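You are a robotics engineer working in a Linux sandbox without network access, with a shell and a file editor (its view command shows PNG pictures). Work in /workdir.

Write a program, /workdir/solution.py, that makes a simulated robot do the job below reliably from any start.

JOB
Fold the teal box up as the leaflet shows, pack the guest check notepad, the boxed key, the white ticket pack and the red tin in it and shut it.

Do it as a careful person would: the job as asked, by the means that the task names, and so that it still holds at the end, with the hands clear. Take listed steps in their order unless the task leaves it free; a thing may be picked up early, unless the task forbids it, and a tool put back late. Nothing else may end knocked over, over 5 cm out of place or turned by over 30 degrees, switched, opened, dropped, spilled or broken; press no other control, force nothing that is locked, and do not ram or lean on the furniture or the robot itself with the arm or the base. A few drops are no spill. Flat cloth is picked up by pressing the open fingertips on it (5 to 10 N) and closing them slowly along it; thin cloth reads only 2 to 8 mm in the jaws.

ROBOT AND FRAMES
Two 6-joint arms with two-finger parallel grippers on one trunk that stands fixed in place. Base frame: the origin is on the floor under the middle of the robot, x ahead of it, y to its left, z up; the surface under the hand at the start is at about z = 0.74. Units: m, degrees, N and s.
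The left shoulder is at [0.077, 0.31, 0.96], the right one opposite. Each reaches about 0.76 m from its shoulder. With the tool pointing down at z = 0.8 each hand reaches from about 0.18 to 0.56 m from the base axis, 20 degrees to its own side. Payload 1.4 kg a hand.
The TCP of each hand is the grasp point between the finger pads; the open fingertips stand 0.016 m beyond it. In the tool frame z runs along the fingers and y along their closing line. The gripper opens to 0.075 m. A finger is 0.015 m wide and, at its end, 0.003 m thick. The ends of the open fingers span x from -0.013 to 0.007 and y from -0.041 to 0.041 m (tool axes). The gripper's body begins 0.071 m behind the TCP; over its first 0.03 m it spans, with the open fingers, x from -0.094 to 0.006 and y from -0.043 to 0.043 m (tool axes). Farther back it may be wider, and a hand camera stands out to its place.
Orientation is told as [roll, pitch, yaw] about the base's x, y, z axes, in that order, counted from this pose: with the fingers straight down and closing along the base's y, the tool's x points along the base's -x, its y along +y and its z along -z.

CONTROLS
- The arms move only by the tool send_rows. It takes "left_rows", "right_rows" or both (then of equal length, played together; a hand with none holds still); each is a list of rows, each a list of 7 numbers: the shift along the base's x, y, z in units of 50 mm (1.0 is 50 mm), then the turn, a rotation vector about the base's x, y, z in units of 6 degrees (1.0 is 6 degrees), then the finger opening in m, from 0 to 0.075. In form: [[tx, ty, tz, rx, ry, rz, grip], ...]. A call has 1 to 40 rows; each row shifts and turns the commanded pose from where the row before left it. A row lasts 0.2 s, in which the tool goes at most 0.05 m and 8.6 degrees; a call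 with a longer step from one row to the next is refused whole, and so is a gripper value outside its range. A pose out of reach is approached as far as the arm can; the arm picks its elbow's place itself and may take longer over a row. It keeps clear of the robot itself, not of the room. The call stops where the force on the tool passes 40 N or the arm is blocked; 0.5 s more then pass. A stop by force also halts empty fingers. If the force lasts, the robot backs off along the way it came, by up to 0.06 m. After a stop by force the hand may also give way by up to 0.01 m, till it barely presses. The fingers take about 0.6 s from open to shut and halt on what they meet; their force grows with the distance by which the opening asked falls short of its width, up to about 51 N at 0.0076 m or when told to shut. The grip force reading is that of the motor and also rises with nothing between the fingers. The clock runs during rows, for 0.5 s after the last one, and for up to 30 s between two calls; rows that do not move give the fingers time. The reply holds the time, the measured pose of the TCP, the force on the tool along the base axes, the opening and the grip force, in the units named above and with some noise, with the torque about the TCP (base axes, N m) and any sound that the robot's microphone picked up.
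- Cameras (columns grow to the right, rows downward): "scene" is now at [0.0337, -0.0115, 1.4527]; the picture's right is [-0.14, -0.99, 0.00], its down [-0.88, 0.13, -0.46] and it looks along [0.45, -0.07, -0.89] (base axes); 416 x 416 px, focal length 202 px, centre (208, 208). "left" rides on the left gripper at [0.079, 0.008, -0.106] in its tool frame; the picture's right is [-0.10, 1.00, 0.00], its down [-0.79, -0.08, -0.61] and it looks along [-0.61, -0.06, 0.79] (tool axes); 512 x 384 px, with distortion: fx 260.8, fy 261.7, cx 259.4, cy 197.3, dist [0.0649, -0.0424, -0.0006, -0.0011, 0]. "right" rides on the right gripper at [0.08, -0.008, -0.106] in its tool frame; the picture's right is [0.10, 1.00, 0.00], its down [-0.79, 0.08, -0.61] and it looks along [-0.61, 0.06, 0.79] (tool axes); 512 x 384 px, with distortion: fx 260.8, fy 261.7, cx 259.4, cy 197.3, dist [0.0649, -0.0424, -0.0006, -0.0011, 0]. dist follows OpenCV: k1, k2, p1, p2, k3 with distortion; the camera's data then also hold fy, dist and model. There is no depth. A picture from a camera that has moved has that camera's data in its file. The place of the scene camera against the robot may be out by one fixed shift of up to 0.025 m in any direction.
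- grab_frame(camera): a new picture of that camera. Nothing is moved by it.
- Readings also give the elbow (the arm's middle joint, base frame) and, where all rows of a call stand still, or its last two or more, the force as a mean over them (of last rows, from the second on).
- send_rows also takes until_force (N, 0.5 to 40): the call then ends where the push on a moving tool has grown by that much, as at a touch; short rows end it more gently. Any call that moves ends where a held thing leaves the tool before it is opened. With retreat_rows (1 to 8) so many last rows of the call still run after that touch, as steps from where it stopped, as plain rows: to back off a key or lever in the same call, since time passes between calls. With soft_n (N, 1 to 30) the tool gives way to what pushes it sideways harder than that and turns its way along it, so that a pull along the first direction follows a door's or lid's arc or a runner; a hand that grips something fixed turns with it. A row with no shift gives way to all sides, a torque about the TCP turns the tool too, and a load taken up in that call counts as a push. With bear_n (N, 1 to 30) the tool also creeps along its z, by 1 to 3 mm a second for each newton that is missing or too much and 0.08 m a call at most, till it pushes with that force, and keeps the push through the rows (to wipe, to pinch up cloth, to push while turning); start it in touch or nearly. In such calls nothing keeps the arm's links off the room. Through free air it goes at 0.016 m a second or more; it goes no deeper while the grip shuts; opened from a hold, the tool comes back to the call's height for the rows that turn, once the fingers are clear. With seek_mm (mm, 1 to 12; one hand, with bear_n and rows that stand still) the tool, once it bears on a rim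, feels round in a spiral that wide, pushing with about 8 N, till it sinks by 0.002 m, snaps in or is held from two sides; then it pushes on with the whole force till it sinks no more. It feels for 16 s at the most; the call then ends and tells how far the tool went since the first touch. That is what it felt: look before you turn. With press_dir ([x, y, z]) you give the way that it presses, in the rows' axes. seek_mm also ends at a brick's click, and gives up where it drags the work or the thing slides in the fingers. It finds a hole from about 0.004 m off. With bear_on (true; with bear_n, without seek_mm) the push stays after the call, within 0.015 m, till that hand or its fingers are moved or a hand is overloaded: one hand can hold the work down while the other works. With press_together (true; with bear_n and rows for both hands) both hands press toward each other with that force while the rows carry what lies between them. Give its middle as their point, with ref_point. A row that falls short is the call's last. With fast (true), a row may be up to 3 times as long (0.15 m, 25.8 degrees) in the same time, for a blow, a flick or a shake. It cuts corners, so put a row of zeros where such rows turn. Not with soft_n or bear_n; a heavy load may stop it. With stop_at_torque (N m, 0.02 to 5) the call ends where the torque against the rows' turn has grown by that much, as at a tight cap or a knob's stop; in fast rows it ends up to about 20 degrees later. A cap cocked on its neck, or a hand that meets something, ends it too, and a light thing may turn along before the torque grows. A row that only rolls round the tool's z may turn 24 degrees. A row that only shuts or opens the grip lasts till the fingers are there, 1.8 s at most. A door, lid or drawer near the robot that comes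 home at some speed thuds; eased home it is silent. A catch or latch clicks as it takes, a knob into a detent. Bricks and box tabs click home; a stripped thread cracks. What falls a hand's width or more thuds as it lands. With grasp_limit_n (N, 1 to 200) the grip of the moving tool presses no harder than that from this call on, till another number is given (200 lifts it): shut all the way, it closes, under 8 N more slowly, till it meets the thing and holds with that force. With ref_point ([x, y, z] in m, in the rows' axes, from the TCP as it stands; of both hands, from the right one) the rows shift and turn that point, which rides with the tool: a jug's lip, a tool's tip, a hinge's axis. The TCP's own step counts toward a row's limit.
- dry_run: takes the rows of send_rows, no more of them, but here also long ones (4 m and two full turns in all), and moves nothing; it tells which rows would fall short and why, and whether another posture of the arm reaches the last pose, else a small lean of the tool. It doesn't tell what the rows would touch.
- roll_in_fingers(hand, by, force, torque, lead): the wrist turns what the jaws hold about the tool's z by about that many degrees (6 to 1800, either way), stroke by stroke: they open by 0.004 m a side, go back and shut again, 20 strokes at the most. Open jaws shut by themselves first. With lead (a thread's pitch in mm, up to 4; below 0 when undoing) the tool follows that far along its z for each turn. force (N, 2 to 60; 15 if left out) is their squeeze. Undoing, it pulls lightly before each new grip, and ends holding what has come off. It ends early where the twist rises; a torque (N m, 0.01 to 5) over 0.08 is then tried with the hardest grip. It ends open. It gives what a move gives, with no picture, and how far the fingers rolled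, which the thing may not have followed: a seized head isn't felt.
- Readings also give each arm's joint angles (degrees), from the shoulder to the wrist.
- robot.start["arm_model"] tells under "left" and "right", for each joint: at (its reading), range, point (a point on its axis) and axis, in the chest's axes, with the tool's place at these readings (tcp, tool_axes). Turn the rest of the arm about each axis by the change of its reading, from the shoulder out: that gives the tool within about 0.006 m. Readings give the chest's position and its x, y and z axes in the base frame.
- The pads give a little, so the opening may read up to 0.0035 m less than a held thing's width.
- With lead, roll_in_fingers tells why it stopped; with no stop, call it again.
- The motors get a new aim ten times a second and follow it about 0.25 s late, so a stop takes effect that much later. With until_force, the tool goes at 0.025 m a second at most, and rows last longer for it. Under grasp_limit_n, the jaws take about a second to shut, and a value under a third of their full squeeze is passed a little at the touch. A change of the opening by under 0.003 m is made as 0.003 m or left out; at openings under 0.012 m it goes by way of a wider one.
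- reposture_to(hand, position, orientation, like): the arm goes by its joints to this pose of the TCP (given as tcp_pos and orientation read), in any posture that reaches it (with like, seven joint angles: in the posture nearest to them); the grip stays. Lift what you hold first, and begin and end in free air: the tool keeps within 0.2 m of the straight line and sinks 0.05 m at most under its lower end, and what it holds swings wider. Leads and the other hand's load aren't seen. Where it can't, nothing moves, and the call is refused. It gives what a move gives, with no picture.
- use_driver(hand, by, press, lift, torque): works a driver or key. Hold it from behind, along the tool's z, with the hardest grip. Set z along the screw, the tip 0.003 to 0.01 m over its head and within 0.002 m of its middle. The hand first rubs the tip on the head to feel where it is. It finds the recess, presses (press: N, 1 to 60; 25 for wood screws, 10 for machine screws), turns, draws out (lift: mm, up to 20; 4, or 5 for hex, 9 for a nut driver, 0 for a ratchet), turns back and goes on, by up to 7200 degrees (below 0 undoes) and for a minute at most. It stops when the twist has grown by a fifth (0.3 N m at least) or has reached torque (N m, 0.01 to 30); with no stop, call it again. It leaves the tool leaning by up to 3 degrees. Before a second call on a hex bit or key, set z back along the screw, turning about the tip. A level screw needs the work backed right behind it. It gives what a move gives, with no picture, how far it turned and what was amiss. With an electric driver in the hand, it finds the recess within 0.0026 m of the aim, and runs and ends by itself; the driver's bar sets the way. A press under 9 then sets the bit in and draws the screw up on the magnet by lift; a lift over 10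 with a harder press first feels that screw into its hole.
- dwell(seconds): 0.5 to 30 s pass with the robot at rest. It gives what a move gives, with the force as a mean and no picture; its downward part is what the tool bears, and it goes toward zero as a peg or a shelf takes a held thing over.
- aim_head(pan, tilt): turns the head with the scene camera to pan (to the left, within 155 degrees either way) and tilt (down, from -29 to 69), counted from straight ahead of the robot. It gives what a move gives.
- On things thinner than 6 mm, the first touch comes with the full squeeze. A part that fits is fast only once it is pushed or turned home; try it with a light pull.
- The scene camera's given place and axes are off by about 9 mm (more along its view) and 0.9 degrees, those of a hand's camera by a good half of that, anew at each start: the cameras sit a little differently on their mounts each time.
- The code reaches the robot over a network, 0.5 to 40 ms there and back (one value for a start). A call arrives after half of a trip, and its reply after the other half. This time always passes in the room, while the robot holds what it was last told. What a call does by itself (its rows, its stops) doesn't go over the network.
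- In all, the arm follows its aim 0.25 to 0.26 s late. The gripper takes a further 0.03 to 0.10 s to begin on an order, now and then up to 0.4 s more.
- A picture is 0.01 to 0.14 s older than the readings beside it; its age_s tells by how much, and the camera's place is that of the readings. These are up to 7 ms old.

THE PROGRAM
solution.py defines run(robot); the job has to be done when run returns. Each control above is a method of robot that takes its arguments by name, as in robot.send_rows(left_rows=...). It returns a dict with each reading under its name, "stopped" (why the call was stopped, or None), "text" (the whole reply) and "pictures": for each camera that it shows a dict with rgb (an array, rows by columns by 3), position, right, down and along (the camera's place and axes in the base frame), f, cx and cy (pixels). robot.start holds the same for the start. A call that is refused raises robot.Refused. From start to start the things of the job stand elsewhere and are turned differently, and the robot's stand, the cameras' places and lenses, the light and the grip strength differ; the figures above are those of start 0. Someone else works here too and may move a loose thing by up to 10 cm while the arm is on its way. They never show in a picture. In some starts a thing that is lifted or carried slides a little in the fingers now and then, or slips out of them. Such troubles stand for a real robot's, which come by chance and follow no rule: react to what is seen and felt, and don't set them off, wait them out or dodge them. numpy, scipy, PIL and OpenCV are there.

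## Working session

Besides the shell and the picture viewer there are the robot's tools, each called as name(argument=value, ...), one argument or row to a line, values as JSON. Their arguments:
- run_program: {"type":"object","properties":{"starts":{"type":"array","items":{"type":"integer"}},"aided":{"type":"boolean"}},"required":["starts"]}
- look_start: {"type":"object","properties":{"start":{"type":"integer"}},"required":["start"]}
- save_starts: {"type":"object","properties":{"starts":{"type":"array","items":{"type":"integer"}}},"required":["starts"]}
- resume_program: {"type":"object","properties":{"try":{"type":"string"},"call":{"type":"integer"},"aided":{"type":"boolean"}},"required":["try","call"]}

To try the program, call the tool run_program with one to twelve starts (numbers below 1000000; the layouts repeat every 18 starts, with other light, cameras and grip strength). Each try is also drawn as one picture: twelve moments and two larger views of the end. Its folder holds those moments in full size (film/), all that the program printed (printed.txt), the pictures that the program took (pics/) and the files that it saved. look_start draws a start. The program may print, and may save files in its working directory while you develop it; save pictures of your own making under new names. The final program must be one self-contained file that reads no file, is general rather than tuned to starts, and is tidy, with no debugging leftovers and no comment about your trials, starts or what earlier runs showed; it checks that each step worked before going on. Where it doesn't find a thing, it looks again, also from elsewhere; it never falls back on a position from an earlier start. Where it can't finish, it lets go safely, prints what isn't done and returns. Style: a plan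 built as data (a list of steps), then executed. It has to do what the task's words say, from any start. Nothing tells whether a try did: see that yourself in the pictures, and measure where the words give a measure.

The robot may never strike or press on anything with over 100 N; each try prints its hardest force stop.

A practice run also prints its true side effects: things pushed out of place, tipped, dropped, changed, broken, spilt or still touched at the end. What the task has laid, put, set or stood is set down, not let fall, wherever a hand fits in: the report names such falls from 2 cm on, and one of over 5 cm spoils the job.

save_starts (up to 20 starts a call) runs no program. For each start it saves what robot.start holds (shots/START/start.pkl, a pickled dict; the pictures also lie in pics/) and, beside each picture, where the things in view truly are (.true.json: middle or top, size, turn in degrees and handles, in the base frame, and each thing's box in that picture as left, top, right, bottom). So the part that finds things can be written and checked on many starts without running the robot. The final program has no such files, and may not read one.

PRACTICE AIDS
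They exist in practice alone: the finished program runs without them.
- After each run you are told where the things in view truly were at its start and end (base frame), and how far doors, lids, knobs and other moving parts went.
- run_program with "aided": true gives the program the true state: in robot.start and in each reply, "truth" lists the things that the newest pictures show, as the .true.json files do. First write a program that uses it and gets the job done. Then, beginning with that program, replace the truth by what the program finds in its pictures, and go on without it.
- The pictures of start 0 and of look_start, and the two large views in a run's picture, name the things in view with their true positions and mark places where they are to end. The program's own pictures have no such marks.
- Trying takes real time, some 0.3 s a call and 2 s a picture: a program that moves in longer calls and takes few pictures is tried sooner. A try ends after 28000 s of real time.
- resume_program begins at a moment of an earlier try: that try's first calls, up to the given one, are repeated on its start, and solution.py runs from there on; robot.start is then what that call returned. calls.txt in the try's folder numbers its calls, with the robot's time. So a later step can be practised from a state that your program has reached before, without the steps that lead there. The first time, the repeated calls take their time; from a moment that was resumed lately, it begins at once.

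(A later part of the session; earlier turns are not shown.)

```bash
cd /workdir; ls; wc -l src/*.py; cat src/ORDER; cat build.sh
```

```text
__pycache__
build.sh
old
pics
runs
shots
solution.py
src
start0
tmp
    81 src/body.py
    79 src/box.py
   123 src/calib.py
    55 src/cam.py
   174 src/dev.py
    68 src/e_a.py
     4 src/e_b.py
    32 src/e_dry.py
     4 src/e_survey.py
   138 src/fit.py
   449 src/fold.py
   248 src/job.py
   133 src/kin.py
   271 src/pack.py
    79 src/plan.py
   181 src/rig.py
    85 src/shut.py
   153 src/table.py
  2357 total
kin.py body.py cam.py box.py fit.py table.py rig.py calib.py job.py fold.py pack.py shut.py plan.py
#!/bin/bash
# build.sh [EXPERIMENT [RUN CALL [STEP]]]
cd /workdir/src; cat $(cat ORDER) dev.py $1 > ../solution.py
python3 - "$2" "$3" "$4" >> ../solution.py <<'P'
import sys,pickle,glob,base64,zlib,numpy as np
if sys.argv[1]:
    n=int(sys.argv[2]);a=dict(pickle.load(open((glob.glob(f'/workdir/runs/{sys.argv[1]}/log.pkl') or glob.glob(f'/workdir/runs/{sys.argv[1]}*/log.pkl'))[0],'rb'))[n-1]['after'],n=n)
    if a['table']: a['table']={k:(v.astype(np.float16).astype(np.float32) if getattr(v,'ndim',0)==2 and v.dtype==float else v) for k,v in a['table'].items() if k!='cells'}
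    if sys.argv[3]: a['step']=int(sys.argv[3])
    print('\n\nRESUME =',repr(base64.b64encode(zlib.compress(pickle.dumps(a))).decode()))
else: print('\n\nRESUME = None')
P
python3 -m py_compile ../solution.py
```

```bash
cd /workdir; cat src/fold.py
```

```text
SIDES = ('side-', 'side+')
EARS = ('front ear+', 'back ear+', 'back ear-', 'front ear-')
HEEL = np.array([-.06, 0, -.055])

# For each kind of panel: where along its crease it may be taken, and how far the hand leans over with it.
# The flap is left well short of square, since its spring against the front wall is what keeps the lid shut.
FOLDS = {'side': ((0, -.02, .02), 32), 'inner': ((0, -.015, .015, -.034, .034), 0),
         'wing': ((.215, .205, .225), 32), 'flap': ((0, .02, -.02, .04), 16)}
SWEEP = [(0, .064), (8, .056), (16, .050), (24, .043), (30, .036), (35, .029), (38, .023), (38, .017)]
PRESS = 21


def set_after(bend):
    """The angle that a crease springs back to after it was held bent that far."""
    return .635 * bend - 6.3


def panel_ways(box, name, pry_lean=30, also=lambda s: []):
    places, lean = FOLDS[name.rstrip('+-')]
    others = rim_points(box, [n for n in NAMES if name not in carried_by(n)], .012)
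    for along, slant, flip in itertools.product(places, (0, -15, 15, -30, 30), (1, -1)):
        s = Stance(box, name, along, slant, flip)
        wide = [s.pose(-2, (.025, 0)), s.pose(pry_lean, (-.01, 0), -OPEN / 2), s.pose(0, (.025, .07))]
        narrow = [s.pose(lean, polar(.035, 90 + lean)), s.pose(0, (0, .11))]
        if lean > 20:
            wide.append(s.pose(0, s.pin, -OPEN / 2))
            narrow.append(s.pose(SWEEP[-1][0], s.pin, -SWEEP[-1][1] / 2))
        room = min(clear_of(others, wide, OPEN), clear_of(others, narrow, .018))
        yield Way(s, 'right', wide + narrow + also(s), abs(slant) / 3 + 30 * abs(along - places[0]), room,
                  [s.point((-.002, 0)), s.point((.063, 0))], PRESS)


def hover(job, s):
    job.rig.travel({'right': s.pose(0, (.025, .07))}, grip={'right': OPEN}, height=TABLE + .14, rest=2)
    job.observe('right')
    s.anchor(job.box)


def take_stance(job, name, ways):
    """Hovers over a panel, with the box laid anew if it lies badly for that."""
    for _ in range(3):
        if max(job.merit(way)[0] for way in ways(job.box)) < -50:
            arrange(job, ways(job.box))
        before = job.box.T
        way = job.best(ways(job.box), f'the {name}')
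        hover(job, way.how)
        if job.merit(way, (job.box.T @ inv(before))[None])[0] > -50:
            return way.how
    raise Failed(f'the box does not stay where a hand gets at the {name}')


def plant(job, s, x, gap, lean):
    """Brings the inner fingertip to just over the card at a place. Gives the place that has to be aimed at for that."""
    aim = x
    for _ in range(3):
        job.right([s.pose(lean, (aim, .012), -gap / 2)], gap)
        job.right([s.pose(lean, (aim, .003), -gap / 2)], step=.006, rest=1)
        miss = s.tip(job.rig, -gap / 2)[0] - x
        if abs(miss) < .003:
            break
        aim -= .8 * miss
    return aim


def check_footing(job, s):
    rig = job.rig
    if abs(s.tip(rig, -rig.gap('right') / 2)[1] - CARD) > .008 or abs(s.lean(rig)) > 5:
        raise Failed(f'the fingertips found no level footing at the {s.name}')


def pry(job, s, most):
    """Bends a flat panel up a little: one fingertip holds the card down, the other lifts the panel by its cut edge.
    Tells how far the hand leant with the edge still on the fingertip."""
    rig, inside = job.rig, .014
    wide = min(OPEN, s.length + inside + .008)
    aim = plant(job, s, -inside, wide, -1.5)
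    job.right([s.pressing(force, -1.5, (aim, CARD / 2), -wide / 2, (0, -s.flip * wide / 4, TIP)) for force in (3, 16)], step=.025, rest=1)
    trace(job, s, 'planted')
    check_footing(job, s)
    job.right(gap=0, grasp_limit_n=8, rest=3)
    gap, held, lag = rig.gap('right'), 0, 0
    place, text = (s.tip(rig, -gap / 2)[0], CARD / 2), ''
    stages = [[0, 2], [4], [8, 12], [16, 20, 24], *np.array_split(np.arange(27, most + 1, 3), most // 20)]
    for leans, limit in zip(stages, (9, 10, 12, 11, 10, 11)):
        job.right([s.pressing(PRESS, lean + lag, place, -gap / 2) for lean in leans], grasp_limit_n=limit, turn=8.4)
        text += f" | {s.lean(rig):.0f} {s.tip(rig, -rig.gap('right') / 2)[0] * 1000:.0f} {rig.gap('right') * 1000:.0f} {rig.reply['right_grip_force']:.0f} {rig.force('right')[2]:.0f}"
        if rig.gap('right') < s.length - .012 or rig.reply['stopped']:
            break
        if rig.gap('right') > s.length - .006 and rig.reply['right_grip_force'] > 3:
            held = s.lean(rig)
        lag = np.clip(lag + .5 * (leans[-1] - s.lean(rig)), 0, 4)
    trace(job, s, 'pry' + text, True)
    lean, place = s.lean(rig), (s.tip(rig, -rig.gap('right') / 2)[0], CARD / 2)
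    easing = [s.pressing(force, share * lean, place, -OPEN / 2) for force, share in ((10, .8), (5, .6), (2, .4), (0, .2))]
    job.right(easing + [s.pose(0, (place[0], z), -OPEN / 2) for z in (.01, .06)], OPEN, rest=1)
    return held


def climb(job, s):
    """Shuts the jaws on a panel that stands up a little, rising with it till it is upright between them."""
    start = job.box.angles[s.name]
    depth = s.length * np.sin(np.radians(min(start + 2, 22))) + .001
    stages = [(gap, np.degrees(np.arctan2(depth, gap))) for gap in (s.length - .008, .036, .028, .021, .015, .009, 0)]
    path, gaps = zip(*[(s.pressing(6 * (start < 30), 0, polar(s.length, angle) - (0, depth), gap / 2), gap)
                       for gap, angle in stages if angle > min(start, 85) - 8])
    if start < 30:
        aim = plant(job, s, -.010, OPEN, -1)
        job.right([s.pressing(5, -1, (aim, CARD / 2), -OPEN / 2)], step=.008, rest=1)
        check_footing(job, s)
    else:
        out, up = polar(s.length, start)
        job.right([s.pose(0, (out / 2, z)) for z in (.07, up - depth)], out + .028, step=.02, rest=1)
    job.right(path[:1], gaps[0], grasp_limit_n=200, rest=2)
    job.right(path[1:] or path, gaps[1:] or gaps, rest=1)
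    for limit in (45, 200):
        job.right(gap=0, grasp_limit_n=limit)
    trace(job, s, 'climbed', True)
    return job.holds_card() and s.tip(job.rig)[1] > s.length / 2


def take_panel(job, name, ways, pry_lean=30):
    """Ends with the panel upright between the jaws, and gives the hand's stance."""
    for _ in range(12):
        s = take_stance(job, name, ways)
        if job.box.angles[name] < 10:
            if pry(job, s, pry_lean) > pry_lean - 9:
                job.expect({name: 13}, {name: 30})
        elif climb(job, s):
            return s
        else:
            job.right([s.pose(0, (.025, .06))], OPEN, rest=2)
            job.expect({name: 5}, {name: 35}, {name: 55})
    raise Failed(f'the fingers did not get hold of the {name}')


def bend(job, s, lean, seconds):
    """Leans over with the panel in the jaws, holds it there a while, and lets it spring back."""
    x, radius = s.tip(job.rig)
    s.K = s.K @ frame(None, [x, 0, 0])
    job.right([s.pressing(6, tilt, polar(radius, 90 + tilt)) for tilt in np.linspace(0, lean, 6)[1:]], rest=2)
    job.rig.call('dwell', seconds=seconds)
    trace(job, s, 'held', True)
    job.right([s.pose(tilt, polar(radius, 90 + tilt)) for tilt in np.linspace(lean, 0, 5)[1:]])
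    job.right([s.pose(0, polar(radius, angle)) for angle in (86, 80)], .03, rest=1)
    job.right([s.pose(0, (.01, .08))], rest=2)


def overbend(job, s):
    """One fingertip pins the card down while the other sweeps the panel over, so far that it springs back to square."""
    rig, (leans, gaps) = job.rig, zip(*SWEEP)
    job.right([s.pose(0, (-.03, up), -OPEN / 2) for up in (.07, .028)], OPEN, step=.025)
    pin = np.array([plant(job, s, s.pin[0], OPEN, 0), CARD / 2])
    job.right([s.pressing(force, 0, pin, -OPEN / 2) for force in (3, 12)], step=.02, rest=1)
    trace(job, s, 'pinned')
    check_footing(job, s)
    path = [s.pressing(12, lean, pin, -gap / 2) for lean, gap in SWEEP]
    job.right(path, gaps, turn=8.4, rest=2, grasp_limit_n=200)
    rig.call('dwell', seconds=10)
    trace(job, s, 'swept', True)
    job.right(path[-2::-1], gaps[-2::-1], turn=8.4)
    job.right([s.pose(0, pin + (0, up), -gaps[0] / 2) for up in (0, .01, .09)], step=.025, rest=2)


def fold_panel(job, name):
    """Folds up a side, a wing or the flap."""
    def ways(box):
        return panel_ways(box, name)

    _, lean = FOLDS[name.rstrip('+-')]
    bent = set_after(90 + lean)
    wanted = 90 if lean > 20 else bent
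    if job.box.angles[name] > wanted - 12 and not job.doubts:
        return
    arrange(job, ways(job.box))
    job.rig.park('left')
    if job.box.angles[name] < 55:
        s = take_panel(job, name, ways)
        job.expect({name: bent}, {name: bent - 25}, {name: 15})
        bend(job, s, lean, 8 if wanted == bent else 1)
    for _ in range(3):
        s = take_stance(job, name, ways)
        if job.box.angles[name] > wanted - 7:
            return
        if job.box.angles[name] < 55:
            break
        job.expect({name: wanted}, {name: wanted - 20})
        overbend(job, s)
    raise Failed(f'the {name} did not stay up')


def fold_side(job, count):
    """Folds up the side that is easier to get at, unless that many are up. The first is the handle by which the box is slid."""
    order = sorted(SIDES, key=lambda n: -job.box.angles[n] - max(job.merit(way)[0] for way in panel_ways(job.box, n)))
    fold_panel(job, order[count - 1])


def loosen_inner_wall(job):
    """Bends the inner wall up a little while no ears stand in the hand's way."""
    def ways(box):
        return panel_ways(box, 'inner', 39)

    if job.box.angles['inner'] < 28:
        arrange(job, ways(job.box))
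        s = take_panel(job, 'inner', ways, 39)
        job.expect({'inner': 42}, {'inner': 15})
        bend(job, s, 0, 2)
        job.observe('right')
    if job.box.angles['inner'] < 28:
        raise Failed('the inner wall did not stay up')


def hold_ways(box):
    for x, pitch, spin in itertools.product((-.03, .03), (30, 40, 20), (-90, -60, 60, 90)):
        point = apply(box.T, [x, .26, CARD])
        T = tip_pose(leaning('left', point, pitch, 0, spin), point)
        yield Way(T, 'left', [T], abs(pitch - 30) / 5 + abs(abs(spin) - 90) / 30 + (x > 0), rests=[point], force=18)


def hold_down(job):
    """The left hand pins the lid to the table, unless it does so already."""
    rig = job.rig
    if rig.pose('left')[2, 3] > TABLE + .03 or rig.force('left')[2] < 8:
        T = job.choose(hold_ways(job.box), 'the lid')
        rig.travel({'left': shifted(T, .015 * EZ)}, grip={'left': 0}, height=TABLE + .10)
        rig.move({'left': [T]}, step=.006)
        rig.move({'left': [loaded('left', T, -18 * EZ)]}, step=.02, rest=1)


def ear_pose(box, name, angle, flip, up=0.0):
    K = crease_frame(box, name, np.sign(PANELS[name][3][0, 0]) * (HX + .033 + up))
    out, top = K[:3, :3] @ rot(EY, -angle) @ EX, K[:3, 1] * np.sign(K[2, 1])
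    return tip_pose(axes(-top, flip * out), K[:3, 3] + out * (.035 + .004 * flip))


def ear_ways(box, name):
    return [Way(flip, 'right', [ear_pose(box, name, a, flip, up) for a in (0, 45, 90, 140) for up in (0, .07)]) for flip in (1, -1)]


def fold_ear(job, name, most=140):
    rig, wanted = job.rig, set_after(most)
    flip = job.choose(ear_ways(job.box, name), f'the {name}')
    start = job.box.angles[name]

    def poses(angles, up=0.0):
        return [ear_pose(job.box, name, angle, flip, up) for angle in angles]

    rig.travel({'right': poses([start], .06)[0]}, grip={'right': .04}, height=TABLE + .10, rest=2)
    job.observe('right')
    job.right(poses([start], .06) + poses([start]), step=.03, rest=1)
    job.right(gap=0, grasp_limit_n=200, rest=2)
    if not job.holds_card():
        raise Failed(f'the {name} is not between the fingers')
    job.expect({name: wanted}, {name: 45}, {name: 10})
    job.right(poses(np.linspace(start, most, 19)[1:]), turn=8.4, rest=1)
    rig.call('dwell', seconds=8)
    job.right(poses(np.linspace(most, wanted, 9)[1:]), turn=8.4, rest=1)
    job.right(gap=.025, rest=1)
    job.right(poses([wanted], .07), rest=2)
    job.observe('right')
    if job.box.angles[name] < 60:
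        raise Failed(f'the {name} did not stay turned in')


def fold_ears(job):
    ears = [name for name in EARS if job.box.angles[name] < 60]
    arrange(job, hold_ways(job.box), *(ear_ways(job.box, name) for name in ears))
    hold_down(job)
    for name in ears:
        fold_ear(job, name)


def on_inner(front, inner, radius):
    """The place that far up the inner wall, with both walls' angles counted from the table."""
    return polar(WALL + .0044, front) + polar(radius, inner)


def raise_ways(box):
    def raised(s):
        return [Stance(box, 'front', s.along, s.slant, s.flip).pose(55, on_inner(88, 145, .038))]

    return panel_ways(box, 'inner', 0, raised)


def raise_front(job):
    """Pulls the front wall upright by the inner wall; both spring back half way."""
    s = job.choose(raise_ways(job.box), 'the inner wall')
    hover(job, s)
    if not climb(job, s):
        raise Failed('the fingers did not get hold of the inner wall')
    radius = s.tip(job.rig)[1]
    s = Stance(job.box, 'front', s.along, s.slant, s.flip)
    job.expect({'front': 42, 'top': 8, 'inner': 40}, {'front': 20}, {'front': 0, 'top': 0})
    way = [(5, 92), (15, 100), (30, 112), (45, 124), (60, 134), (75, 141), (88, 145)]
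    job.right([s.pressing(polar(-3, f) + polar(f / 70, f + 90), w - 90, on_inner(f, w, radius)) for f, w in way], rest=2)
    job.rig.call('dwell', seconds=4)
    trace(job, s, 'raised', True)
    job.right([s.pose(w - 90, on_inner(f, w, radius)) for f, w in ((70, 122), (50, 100))])
    job.right(gap=.025, rest=1)
    job.right([s.pose(10, on_inner(50, 100, .075)), s.pose(0, (.03, .15))], rest=2)
    job.observe('right')
    if job.box.angles['front'] < 28:
        raise Failed('the front wall did not come up')


def ridge_stance(box, flip):
    """The jaws astride the front wall, so slanted that the heel of the hand comes down on its ridge."""
    return Stance(box, 'front', .05 * flip, 25 * flip, flip)


def ridge_ways(box):
    return [Way(flip, 'right', [ridge_stance(box, flip).pose(0, (0, z)) for z in (0, .09)], flip > 0) for flip in (1, -1)]


def roll_ways(box):
    for way in ridge_ways(box):
        s = Stance(box, 'front', .01 * way.how, 0, way.how)
        yield Way(s, 'right', [*way.poses, s.pose(-35, (.07, .09)), s.pose(-45, (-.015, .06)), s.pose(0, (0, .02))], way.cost)


def roll_inner(job, s):
    """Pushes the front wall up against the ears and wipes the inner wall over them, till the double wall is between the jaws."""
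    front, inner, gap = job.box.angles['front'], sum(job.box.angles[n] for n in ('front', 'top', 'inner')), .045

    def pushing(share, clear):
        f, w = front + share * (88 - front), inner + share * (148 - inner)
        return s.pose(-35, on_inner(f, w, .030) + polar(clear, w - 90), -gap / 2)

    job.rig.travel({'right': shifted(pushing(0, .018), .02 * EZ)}, grip={'right': gap})
    job.right([pushing(0, .018)], step=.025)
    job.right([pushing(share, .004) for share in np.linspace(0, 1, 5)], step=.012, rest=1)
    trace(job, s, 'up', True)
    for angle, radius, force in ((160, .033, 1), (180, .036, 2), (200, .039, 3), (220, .042, 5), (235, .044, 6), (250, .045, 6), (260, .046, 5), (270, .047, 4)):
        tip = np.array([-.002, WALL + .003]) + polar(radius, angle) + polar(.002, angle - 90)
        lean, place, gap = s.spanning(tip, (.003, min(.046, tip[1])))
        job.right([s.pressing(force, lean, place)], gap if angle < 270 else 0, step=.01, rest=1, grasp_limit_n=200)
    trace(job, s, 'rolled', True)
    if not job.holds_card(.003, .010) or s.tip(job.rig)[1] > .03:
        raise Failed('the inner wall did not roll over the ears')


def press_ridge(job, s, x, inward, force, lean=0, height=.018):
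    place = np.array([x, .058]) - polar(.058 - height, 90 + lean)
    job.right([s.pressing((-inward, -force), lean, place, spot=HEEL)], step=.01, turn=5, rest=2)
    trace(job, s, f'heel {force}', True)


def lock_inner(job, s):
    """Flattens the ridge with the heel of the hand, squeezes the double wall and presses it down till its tabs click."""
    rig = job.rig
    x, clicks = s.tip(rig)[0], rig.clicks
    job.right([s.pose(0, (x, .028))], .020, rest=1)
    s = ridge_stance(job.box, s.flip)
    press_ridge(job, s, x + .002, 0, 0, -3, .03)
    for force in (25, 28, 30):
        press_ridge(job, s, x + .002, 0, 12, -3)
        press_ridge(job, s, x + .002, 6, force, -3)
        press_ridge(job, s, x, 0, 0, 0, .022)
        for limit in (12, 8):
            job.right(gap=0, grasp_limit_n=limit, rest=2)
        for inward, down in ((0, 8), (0, 15), (0, 28), (6, 30)):
            press_ridge(job, s, x, inward, down)
        job.right(gap=0, grasp_limit_n=200, rest=2)
        job.right([s.pose(0, (x, .03))], .02, rest=2)
        if rig.clicks >= clicks + 2:
            break
    job.right([s.pose(0, (-.002, z)) for z in (.045, .06, .09)], OPEN, step=.02, rest=2)


def fold_front(job):
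    """Front wall up, inner wall rolled over the ears and clicked into the floor."""
    rig = job.rig
    if job.box.angles['front'] > 80:
        return
    arrange(job, hold_ways(job.box), raise_ways(job.box), roll_ways(job.box))
    hold_down(job)
    if job.box.angles['front'] < 28:
        raise_front(job)
    s = job.choose(roll_ways(job.box), 'the front wall')
    job.expect({}, {'front': 55, 'top': 45, 'inner': 65})
    roll_inner(job, s)
    clicks = rig.clicks
    lock_inner(job, s)
    locked, sprung = {'front': 90, 'top': 88, 'inner': 92, 'front ear-': 90, 'front ear+': 90}, {'front': 55, 'top': 45, 'inner': 65}
    job.expect(*((locked, sprung) if rig.clicks > clicks else (sprung, locked)))
    job.observe('right')
    if job.box.angles['front'] < 80:
        raise Failed('the inner wall did not click home')


def tipped(box, angle):
    return box.T @ about(-EX, (0, HY, CARD / 2), angle) @ inv(box.T)


def tip_ways(box):
    lid = rim_points(box, ('lid', 'flap', 'wing-', 'wing+'))
    for slant, flip, most in itertools.product((0, -15, 15), (1, -1), (85, 75)):
        s = Stance(box, 'front', 0, slant, flip)
        T = s.pose(0, (-.002, .032))
        poses = [tipped(box, angle) @ T for angle in np.linspace(0, most, 5)]
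        yield Way((s, most), 'right', poses + [shifted(T, .06 * EZ)], (85 - most) / 3 + abs(slant) / 5, clear_of(lid, poses, .006),
                  [apply(box.T, (x, HY, 0)) for x in (-.05, .05)])


def fold_back(job):
    """Creases the back wall by tipping the tray over toward the lid, which the table holds back."""
    rig = job.rig
    if job.box.angles['back'] > 18:
        return
    arrange(job, tip_ways(job.box))
    s, most = job.choose(tip_ways(job.box), 'the front wall')
    rig.travel({'right': s.pose(0, (-.002, .09))}, grip={'right': .035}, height=TABLE + .12, rest=1)
    job.observe('right')
    s.anchor(job.box)
    job.right([s.pose(0, (-.002, z)) for z in (.09, .032)], step=.03, rest=1)
    job.right(gap=0, grasp_limit_n=200, rest=2)
    if not job.holds_card(.003, .009):
        raise Failed('the front wall is not between the fingers')
    T = rig.pose('right')
    path = [tipped(job.box, angle) @ T for angle in np.linspace(0, most, 13)]
    job.expect({'back': .55 * most - 14}, {'back': 0})
    for k in range(1, 13, 3):
        job.right([loaded('right', P, -1.5 * EZ) for P in path[k:k + 3]], step=.02, rest=1)
        trace(job, s, 'tipping', True)
    rig.call('dwell', seconds=10)
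    trace(job, s, 'tipped', True)
    job.right(path[-2::-1], step=.02, rest=1)
    trace(job, s, 'back', True)
    job.right(gap=.03, rest=2)
    job.right([shifted(T, .06 * EZ)])
    rig.park('right')
    job.observe()
    if job.box.angles['back'] < 18:
        raise Failed('the back wall did not come up')


def seat_ridge(job):
    """Presses the front wall's ridge down again, which tipping the tray works up a little."""
    arrange(job, ridge_ways(job.box))
    flip = job.choose(ridge_ways(job.box), 'the front wall')
    job.rig.travel({'right': ridge_stance(job.box, flip).pose(0, (-.002, .08))}, grip={'right': .03}, height=TABLE + .19, rest=1)
    job.observe('right')
    s = ridge_stance(job.box, flip)
    for force, height in ((0, .07), (0, .032), (8, .018), (15, .018), (25, .018), (0, .032)):
        press_ridge(job, s, -.002, 0, force, 0, height)
    job.right([s.pose(0, (-.002, .09))], .04, rest=1)
    job.rig.park('right')
    job.observe()
```

```bash
cd /workdir; cat src/job.py src/rig.py
```

```text
HERE = np.eye(4)[None]
SPAN = {'side': WALL, 'front': WALL, 'inner': INNER_Y - INNER_END, 'wing': WING_X - LID_X, 'flap': FLAP_END - LID_END}


def crease_frame(box, name, along=0.0):
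    """Axes on a crease: x the way its panel points when flat, y along the crease, z off the panel it hangs on."""
    parent, point, axis, _ = PANELS[name]
    return box.frames[parent] @ frame(np.column_stack([np.cross(EZ, axis), -axis, EZ]), point + along * np.abs(axis))


def polar(radius, degrees):
    return radius * np.array([np.cos(np.radians(degrees)), np.sin(np.radians(degrees))])


class Stance:
    """The right hand over a crease, its jaws closing across it. Places are (outward, up) from the crease;
    side tells how far outward of the jaws' middle the fingertip lies that is meant."""

    def __init__(self, box, name, along, slant, flip):
        self.name, self.along, self.slant, self.flip = name, along, slant, flip
        self.length = SPAN[name.rstrip('+-')]
        self.pin = np.array([-.75 * self.length, CARD / 2])
        self.anchor(box)

    def anchor(self, box):
        self.K = crease_frame(box, self.name, self.along)

    def point(self, place):
        return apply(self.K, [place[0], 0, place[1]])

    def pose(self, lean, place, side=0.0):
        R = self.K[:3, :3] @ rot(EY, -lean) @ rot(EX, self.slant) @ axes(-EZ, self.flip * EY)
        return tip_pose(R, self.point(place), self.flip * side)

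    def pressing(self, force, lean, place, side=0.0, spot=None):
        outward, up = (0, -force) if np.isscalar(force) else force
        spot = (0, self.flip * side, TIP) if spot is None else spot
        return loaded('right', self.pose(lean, place, side), self.K[:3, :3] @ [outward, 0, up], spot)

    def spanning(self, inner, outer):
        """Lean, place and opening that put the two fingertips at these places."""
        apart = np.subtract(outer, inner)
        return np.degrees(np.arctan2(apart[1], apart[0])), inner + apart / 2, min(np.linalg.norm(apart), OPEN)

    def tip(self, rig, side=0.0):
        return apply(inv(self.K) @ rig.pose('right'), [0, self.flip * side, TIP])[::2]

    def lean(self, rig):
        return self.spanning(self.tip(rig), self.tip(rig, .01))[0]


class Way:
    """One way of doing something: the hand, the poses that decide it, how awkward it is, how far the hand keeps off
    the card, the points that it presses on, of which the first has to have the table under it, and how hard it presses."""

    def __init__(self, how, hand, poses, cost=0.0, room=np.inf, rests=(), force=0.0):
        self.how, self.hand, self.cost, self.room, self.force = how, hand, cost, room, force
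        self.poses, self.rests = np.array(poses), np.array(rests)


class Job:
    """The robot, and what it knows of the box and the things."""

    def __init__(self, robot):
        self.rig = Rig(robot)
        self.box, self.doubts = None, []
        self.mats, self.things, self.missed = {}, {}, {}

    def right(self, path=(), gap=None, **options):
        """A move of the right hand alone."""
        return self.rig.move({'right': path} if len(path) else {}, None if gap is None else {'right': gap}, **options)

    def holds_card(self, least=.0005, most=.004):
        return least < self.rig.gap('right') < most

    def expect(self, angles, *doubts):
        """Notes how the creases should stand after what comes next, and how they may stand instead."""
        self.box, self.doubts = self.box.bent(angles), doubts

    def observe(self, *cameras):
        """Finds the box again from the head and from these hands, and settles the doubts about its creases."""
        views = [self.rig.look(camera) for camera in ('scene', *cameras)]
        loose = set().union(*self.doubts)
        sigma = {n: 8 if n in loose else 3 if abs(angle) > 3 else .5 for n, angle in self.box.angles.items()}

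        def fitted(start):
            return fit_box(views, start, (.015, .015, .0015, .4, .4, 5), sigma, (20, 14, 10, 7, 5, 4, 3, 3))[:2]

        states = [self.box.bent(angles) for angles in ({}, *self.doubts)]
        for turn, span in ((12, .05), (45, .15)):
            starts = [self.box] + [place_by_outline(views[0], state, range(-turn, turn + 1, 3), span)[0] for state in (states[0], states[-1])]
            near, _ = max(map(fitted, starts), key=lambda fit: fit[1])
            fits = [fitted(state.at(near.T)) for state in states]
            best = int(np.argmax([share + .03 * (k == 0) for k, (_, share) in enumerate(fits)]))
            box, share = fits[best]
            note('observe', self, cameras, fits, best)
            if share > .42:
                seen = {n: box.angles[n] for n in loose} if best else {}
                self.doubts = () if cameras else (*self.doubts, *[{n: self.box.angles[n] for n in loose}][:best])
                self.box = self.box.bent(seen).at(level(*box.T[:2, 3], yaw_of(box.T)))
                return
        raise Failed('the box does not look as it should')

    def merit(self, way, moves=HERE):
        """How good a way is after each of these moves of what it works on. It is far below zero where it cannot be done."""
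        poses = moves[:, None] @ way.poses
        room, cost = np.minimum(self.rig.room(way.hand, poses, 2.2 * way.force).min(1), way.room), way.cost
        if len(way.rests):
            rests = apply_all(moves, way.rests)
            inset = 1000 * self.rig.table.inset(rests)
            room, cost = np.minimum(room, inset[:, 0]), cost + 4 * (inset.min(1) < 0) + 8 * (self.off_things(rests).min(1) < .02)
        stretch = np.maximum(60 - inverse(way.hand, poses)[..., 2].min(1), 0)
        return np.minimum(room, 12) - cost - stretch / 5 - 100 * (room < 0)

    def best(self, ways, what):
        way = max(ways, key=lambda way: self.merit(way)[0], default=None)
        note('choose', self, what, way)
        if way is None or self.merit(way)[0] < -50:
            raise Failed(f'no hand gets at {what}')
        return way

    def choose(self, ways, what):
        return self.best(ways, what).how

    def places(self, yaws):
        """Places for the box on the free part of the table."""
        front = self.rig.table.front
        places = np.array([level(x, y, yaw) for x in np.arange(front + .06, front + .28, .015)
                           for y in np.arange(-.46, -.15, .02) for yaw in yaws])
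        return places[self.lying_room(places) > 0]

    def rims_at(self, places):
        return apply_all(places @ inv(self.box.T), rim_points(self.box)[::3])

    def lying_room(self, places):
        """By how many millimetres the box would keep off the obstacles at these places, and far enough on the table."""
        table = self.rig.table
        floor = apply_all(places @ inv(self.box.T), self.box.corners('floor'))
        return 1000 * np.minimum(table.clearance(self.rims_at(places)).min(1) - .008, table.inset(floor).min(1) + .04)

    def loose_things(self):
        """The things that are not in the box."""
        return {name: T for name, T in self.things.items() if not inside(self.box, T)}

    def off_things(self, points):
        """How far points keep from the loose things."""
        table = self.rig.table
        return table.read(table.distance([footprint(name, T) for name, T in self.loose_things().items()]), points)


def slide_path(start, goal):
    """The box's places on a straight slide. It turns so that its lid never points away from the robot."""
    first, last = ((yaw_of(T) + 80) % 360 - 80 for T in (start, goal))
    count = int(max(abs(last - first) / 8, np.linalg.norm(goal[:3, 3] - start[:3, 3]) / .03)) + 2
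    return np.array([level(x, y, yaw) for x, y, yaw in np.linspace([*start[:2, 3], first], [*goal[:2, 3], last], count)])


def handle_ways(box):
    for name, slant, flip in itertools.product(('side-', 'side+'), (0, 15, -15), (1, -1)):
        if box.angles[name] > 60:
            s = Stance(box, name, 0, slant, flip)
            yield Way(s, 'right', [s.pose(0, (0, .03)), s.pose(0, (0, .11))], abs(slant) / 5)


def slide(job, goal):
    """Takes the box by a side wall and slides it to a place, or as far toward it as one grip allows."""
    rig, path = job.rig, slide_path(job.box.T, goal)
    rig.park('left')
    clear_away(job, path)
    moves = path @ inv(job.box.T)
    merits = {way: np.minimum.accumulate(job.merit(way, moves)) for way in handle_ways(job.box)}
    count = max((np.sum(merit > -50) for merit in merits.values()), default=0)
    if count < 2:
        return nudge(job, (goal - job.box.T)[:3, 3])
    way = max(merits, key=lambda way: merits[way][count - 1])
    note('slide', job, way, path[count - 1])
    rig.travel({'right': way.poses[1]}, grip={'right': .04}, height=TABLE + .19, rest=1)
    job.observe('right')
    way.how.anchor(job.box)
    job.right([way.how.pose(0, (0, .03))], step=.025, rest=1)
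    job.right(gap=0, grasp_limit_n=200, rest=2)
    if not job.holds_card():
        raise Failed('the side wall is not between the fingers')
    job.right(moves[1:count] @ way.poses[0], step=.015, turn=4, rest=2)
    job.box = job.box.at(path[count - 1])
    rig.make_up('right', moves[count - 1] @ way.poses[0])
    job.right(gap=.035, rest=1)
    job.right([moves[count - 1] @ way.poses[1]], rest=2)
    job.observe('right')


def nudge(job, shift):
    """Shifts a box that has no wall to take it by, with the fingertips pressed on its floor."""
    rig, ways = job.rig, []
    for x, y, spin in itertools.product((0, -.04, .04, -.07, .07), (0, -.04, .04), (0, 90, -90)):
        point = apply(job.box.T, [x, y, CARD])
        T = tip_pose(leaning('right', point, 0, 0, spin), point)
        ways.append(Way(T, 'right', [T, shifted(T, shift), shifted(T, .07 * EZ)], 50 * np.hypot(x, y),
                        clear_of(rim_points(job.box, above=.008), [T], .03), [point], 12))
    T = job.choose(ways, 'the box to shift it')
    note('nudge', job, shift)
    rig.travel({'right': shifted(T, .015 * EZ)}, grip={'right': .03})
    job.right([T], step=.006)
    job.right([loaded('right', T, -9 * EZ)], step=.015, rest=1)
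    job.right([loaded('right', shifted(T, share * shift), 4 * unit(shift) - 9 * EZ) for share in np.linspace(0, 1, 6)], step=.012, rest=2)
    job.box = job.box.at(shifted(job.box.T, (rig.pose('right') - T)[:3, 3] * (1, 1, 0)))
    job.right([shifted(rig.pose('right'), z * EZ) for z in (0, .07)], rest=1)
    job.observe('right')


def arrange(job, *needs):
    """Sees to it that the box lies where each need, a list of ways, can be met well, with no thing in the way."""
    origin, needs = inv(job.box.T), [[way for way in need if way.room > 0] for need in needs]
    if not all(needs):
        raise Failed('the card leaves the hand no room')

    def worth(places):
        merit = np.min([np.max([job.merit(way, places @ origin) for way in need], 0) for need in needs], 0)
        crowded = job.off_things(job.rims_at(places)).min(1) < .015
        return np.minimum(merit, 9) + np.clip(job.lying_room(places), -20, 15) / 5 - 5 * crowded

    has_handle = any(handle_ways(job.box))
    if worth(job.box.T[None]) < (9 if has_handle else -5):
        places = job.places(range(-30, 46, 5) if has_handle else [yaw_of(job.box.T)])
        worths = worth(places)
        for least in (2.5, 5, 7, 9, 12):
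            moves = inv(job.box.T) @ places
            effort = 8 * np.linalg.norm(moves[:, :2, 3], axis=1) + np.arccos(np.clip(moves[:, 0, 0], -1, 1))
            gains = worths - worth(job.box.T[None]) - effort
            note('arrange', job, worth(job.box.T[None]), worths, gains, places)
            if gains.max(initial=0) < least:
                break
            slide(job, places[gains.argmax()])
    clear_away(job, [job.box.T])


def turn_lid_left(job):
    """A box that lies with its lid to the right is first turned crosswise, with the lid toward the robot."""
    for _ in range(3):
        if abs(yaw_of(job.box.T)) < 105:
            return
        places = job.places([90])
        rooms = [min(job.lying_room(slide_path(job.box.T, place)[2:]).min(), 15) for place in places]
        inset = job.rig.table.inset(places[:, :3, 3])
        slide(job, places[np.argmax(rooms - 100 * abs(inset - .14) - 40 * abs(places[:, 1, 3] + .28))])
    raise Failed('the box would not turn round')


class Failed(Exception):
    """A step that did not come off."""


class Rig:
    """The two arms and the cameras. Its poses are real ones: the motors' readings put right by the calibration."""

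    def __init__(self, robot):
        self.robot = robot
        self.reply = robot.start
        self.table, self.head, self.clicks = None, None, 0
        self.forget_calibration()
        self.aim = {h: self.read_pose(h) for h in HANDS}
        self.grip = {h: float(np.clip(self.gap(h), 0, OPEN)) for h in HANDS}

    def forget_calibration(self):
        self.offsets = {h: np.zeros(6) for h in HANDS}
        self.mounts = {camera: np.eye(4) for camera in (*HANDS, 'scene')}

    def call(self, control, **arguments):
        try:
            self.reply = {**self.reply, 'stopped': None, 'heard': '', **getattr(self.robot, control)(**arguments)}
        except self.robot.Refused as refusal:
            raise Failed(f'{control} was refused: {refusal}') from None
        self.clicks += str(self.reply['heard']).count('click')
        return self.reply

    def gap(self, hand):
        return self.reply[hand + '_finger_gap']

    def force(self, hand):
        return np.array(self.reply[hand + '_contact_force'])

    def torque(self, hand):
        return np.array(self.reply[hand + '_wrist_torque'])

    def read_pose(self, hand):
        R = Rot.from_euler('xyz', self.reply[hand + '_orientation'], degrees=True).as_matrix()
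        return frame(R @ DOWN, self.reply[hand + '_tcp_pos'])

    def to_real(self, hand, T):
        return forward(hand, inverse(hand, T) + self.offsets[hand])

    def to_motor(self, hand, T):
        """The pose to ask the motors for, held within their range."""
        return forward(hand, np.clip(inverse(hand, T) - self.offsets[hand], *(Q_RANGE + (.5, -.5)).T))

    def pose(self, hand):
        return self.to_real(hand, self.read_pose(hand))

    def target(self, hand):
        return self.to_real(hand, self.aim[hand])

    def joints(self, hand):
        return inverse(hand, self.pose(hand))

    def room(self, hand, poses, spare=0.0):
        """By how many degrees poses keep within the arm's range, or by how many millimetres off what stands on the table."""
        room = joint_room(hand, poses, self.offsets[hand], spare)
        if self.table is None:
            return room
        return np.minimum(room, 1000 * self.table.clearance(apply_all(poses, HAND_OUTLINE)).min(-1))

    def rows_to(self, stations, step, turn):
        """Cuts the way from the hands' aims through the stations into pieces of one row each."""
        last, rows = {h: self.aim[h] for h in stations[0]}, []
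        for station in stations:
            length = max(max(np.linalg.norm(T[:3, 3] - last[h][:3, 3]) / step, np.linalg.norm(turn_between(last[h], T)) / turn)
                         for h, (T, _) in station.items())
            pieces = max(int(np.ceil(length - 1e-6)), 1)
            rows += [{h: (blend(last[h], T, (k + 1) / pieces), gap) for h, (T, gap) in station.items()} for k in range(pieces)]
            last = {h: T for h, (T, _) in station.items()}
        return rows

    def send(self, rows, options):
        """Plays rows. Gives the number of the one in which they were stopped, or None."""
        arguments = {}
        for h in rows[0]:
            poses = [self.aim[h]] + [row[h][0] for row in rows]
            arguments[h + '_rows'] = [np.r_[(B - A)[:3, 3] / .05, turn_between(A, B) / 6, row[h][1]].tolist()
                                      for A, B, row in zip(poses, poses[1:], rows)]
        reply = self.call('send_rows', **arguments, **options)
        done = len(rows)
        if reply['stopped']:
            done = min(int(re.search(r'row (\d+)|$', reply['stopped'])[1] or done), done)
        for h, (T, gap) in rows[done - 1].items():
            self.aim[h], self.grip[h] = T, gap
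        if reply['stopped']:
            self.aim = {h: self.read_pose(h) for h in HANDS}
        for h in rows[0]:
            if reply['stopped'] or f'{h} hand out of reach' in reply['text']:
                self.take_up(h, self.read_pose(h))
        self.reply['stopped'] = reply['stopped']
        return done - 1 if reply['stopped'] else None

    def take_up(self, hand, T):
        """Rows only tell changes, and after a stop it is not known what they start from: this sets the hand's aim outright."""
        self.aim[hand] = T
        with contextlib.suppress(Failed):
            self.call('reposture_to', hand=hand, position=T[:3, 3].tolist(), like=self.reply[hand + '_joint angles'],
                      orientation=Rot.from_matrix(T[:3, :3] @ DOWN).as_euler('xyz', degrees=True).tolist())

    def move(self, paths, grip=None, step=0.04, turn=7.0, rest=0, **options):
        """Takes the hands through lists of poses, in step with each other. Tells whether they got to the end.

        A hand's grip is one opening, or one for each of its poses."""
        hands, count = {*paths, *(grip or {})}, max(map(len, paths.values()), default=1)
        ways = {h: [self.to_motor(h, T) for T in paths.get(h, ())] or [self.aim[h]] for h in HANDS}
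        gaps = {h: np.broadcast_to({**self.grip, **(grip or {})}[h], count) for h in HANDS}
        stations = [{h: (ways[h][min(i, len(ways[h]) - 1)], float(gaps[h][i])) for h in HANDS} for i in range(count)]
        rows = self.rows_to(stations + stations[-1:] * rest, step, turn)
        while rows:
            stop = self.send([{h: row[h] for h in hands} for row in rows[:40]], options)
            if stop is None:
                rows = rows[40:]
            elif 'left the tool' in self.reply['stopped']:
                hands, rows = HANDS, self.rows_to(rows[min(stop + 1, len(rows) - 1):], step, turn)
            else:
                return False
        return True

    def make_up(self, hand, T):
        """Makes up for what the soft arm has stayed short of a pose, along the table."""
        for _ in range(2):
            miss = (T - self.pose(hand))[:3, 3] * (1, 1, 0)
            if np.linalg.norm(miss) > .002:
                self.move({hand: [shifted(self.target(hand), np.clip(.8 * miss, -.012, .012))]}, rest=1)

    def route(self, hand, T, height):
        """A way through free air: ease off whatever the hand presses on, straight up to a height, over by the joints, straight down."""
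        pressing = np.linalg.norm((self.target(hand) - self.pose(hand))[:3, 3]) > .015
        start = self.pose(hand) if pressing else self.target(hand)
        height = min(height, max(start[2, 3], T[2, 3])) if np.linalg.norm((T - start)[:2, 3]) < .04 else height
        up, down = ([shifted(end, EZ * rise) for rise in np.linspace(0, most, int(np.ceil(most / .045)) + 1)]
                    for end in (start, T) for most in [max(height - end[2, 3], 0)])
        a, b = (np.clip(inverse(hand, way[-1]), *Q_RANGE.T) for way in (up, down))
        count = int(max(np.abs(b - a).max() / 7, np.linalg.norm(down[-1][:3, 3] - up[-1][:3, 3]) / .035)) + 1
        s = np.linspace(0, 1, count + 1)[1:, None]

        def over(reach_first):
            share = s + reach_first * s * (1 - s) * (-1, 1, 1, 1, -1, -1)
            return [shifted(P, EZ * max(height - P[2, 3], 0)) for q in a + (b - a) * share for P in [forward(hand, q)]]

        best = max(map(over, (0, 1, -1)), key=lambda way: self.room(hand, np.array(way[:-1])).min(initial=20) if count > 1 else 0)
        return [start] * 3 * int(pressing) + up[1:] + best[:-1] + down[::-1]

    def travel(self, targets, height=TABLE + .13, **options):
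        if not self.move({h: self.route(h, T, height) for h, T in targets.items()}, step=.048, turn=8.4, **options):
            raise Failed(f"an arm was stopped on its way: {self.reply['stopped']}")
        if any(np.linalg.norm((T - self.pose(h))[:3, 3]) > .04 for h, T in targets.items()):
            raise Failed('an arm did not get where it was sent')

    def park_pose(self, hand):
        return frame(rot(EZ, 30 * SIDE[hand]) @ DOWN, [.24, .45 * SIDE[hand], 1.0])

    def park(self, *hands):
        away = [h for h in hands if np.linalg.norm((self.target(h) - self.park_pose(h))[:3, 3]) > .03]
        if away:
            self.travel({h: self.park_pose(h) for h in away}, height=TABLE + .19)

    def aim_head(self, pan, tilt):
        if self.head != (pan, tilt):
            self.call('aim_head', pan=pan, tilt=tilt)
            self.head = (pan, tilt)

    def look(self, camera):
        view = View(self.call('grab_frame', camera=camera)['pictures'][camera])
        view.camera, view.told = camera, view.T
        view.tool = self.read_pose(camera) if camera in HANDS else None
        view.T = self.camera_pose(view)
        for hand in HANDS:
            parts = arm_parts(hand, self.joints(hand), self.gap(hand))
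            view.free &= 1 - view.covered(parts[:FINGER_PARTS + 1] if hand == camera else parts, 4 if camera == 'scene' else 7)
        return view

    def camera_pose(self, view):
        if view.tool is None:
            return view.told @ self.mounts['scene']
        return self.to_real(view.camera, view.tool) @ inv(view.tool) @ view.told @ self.mounts[view.camera]
```

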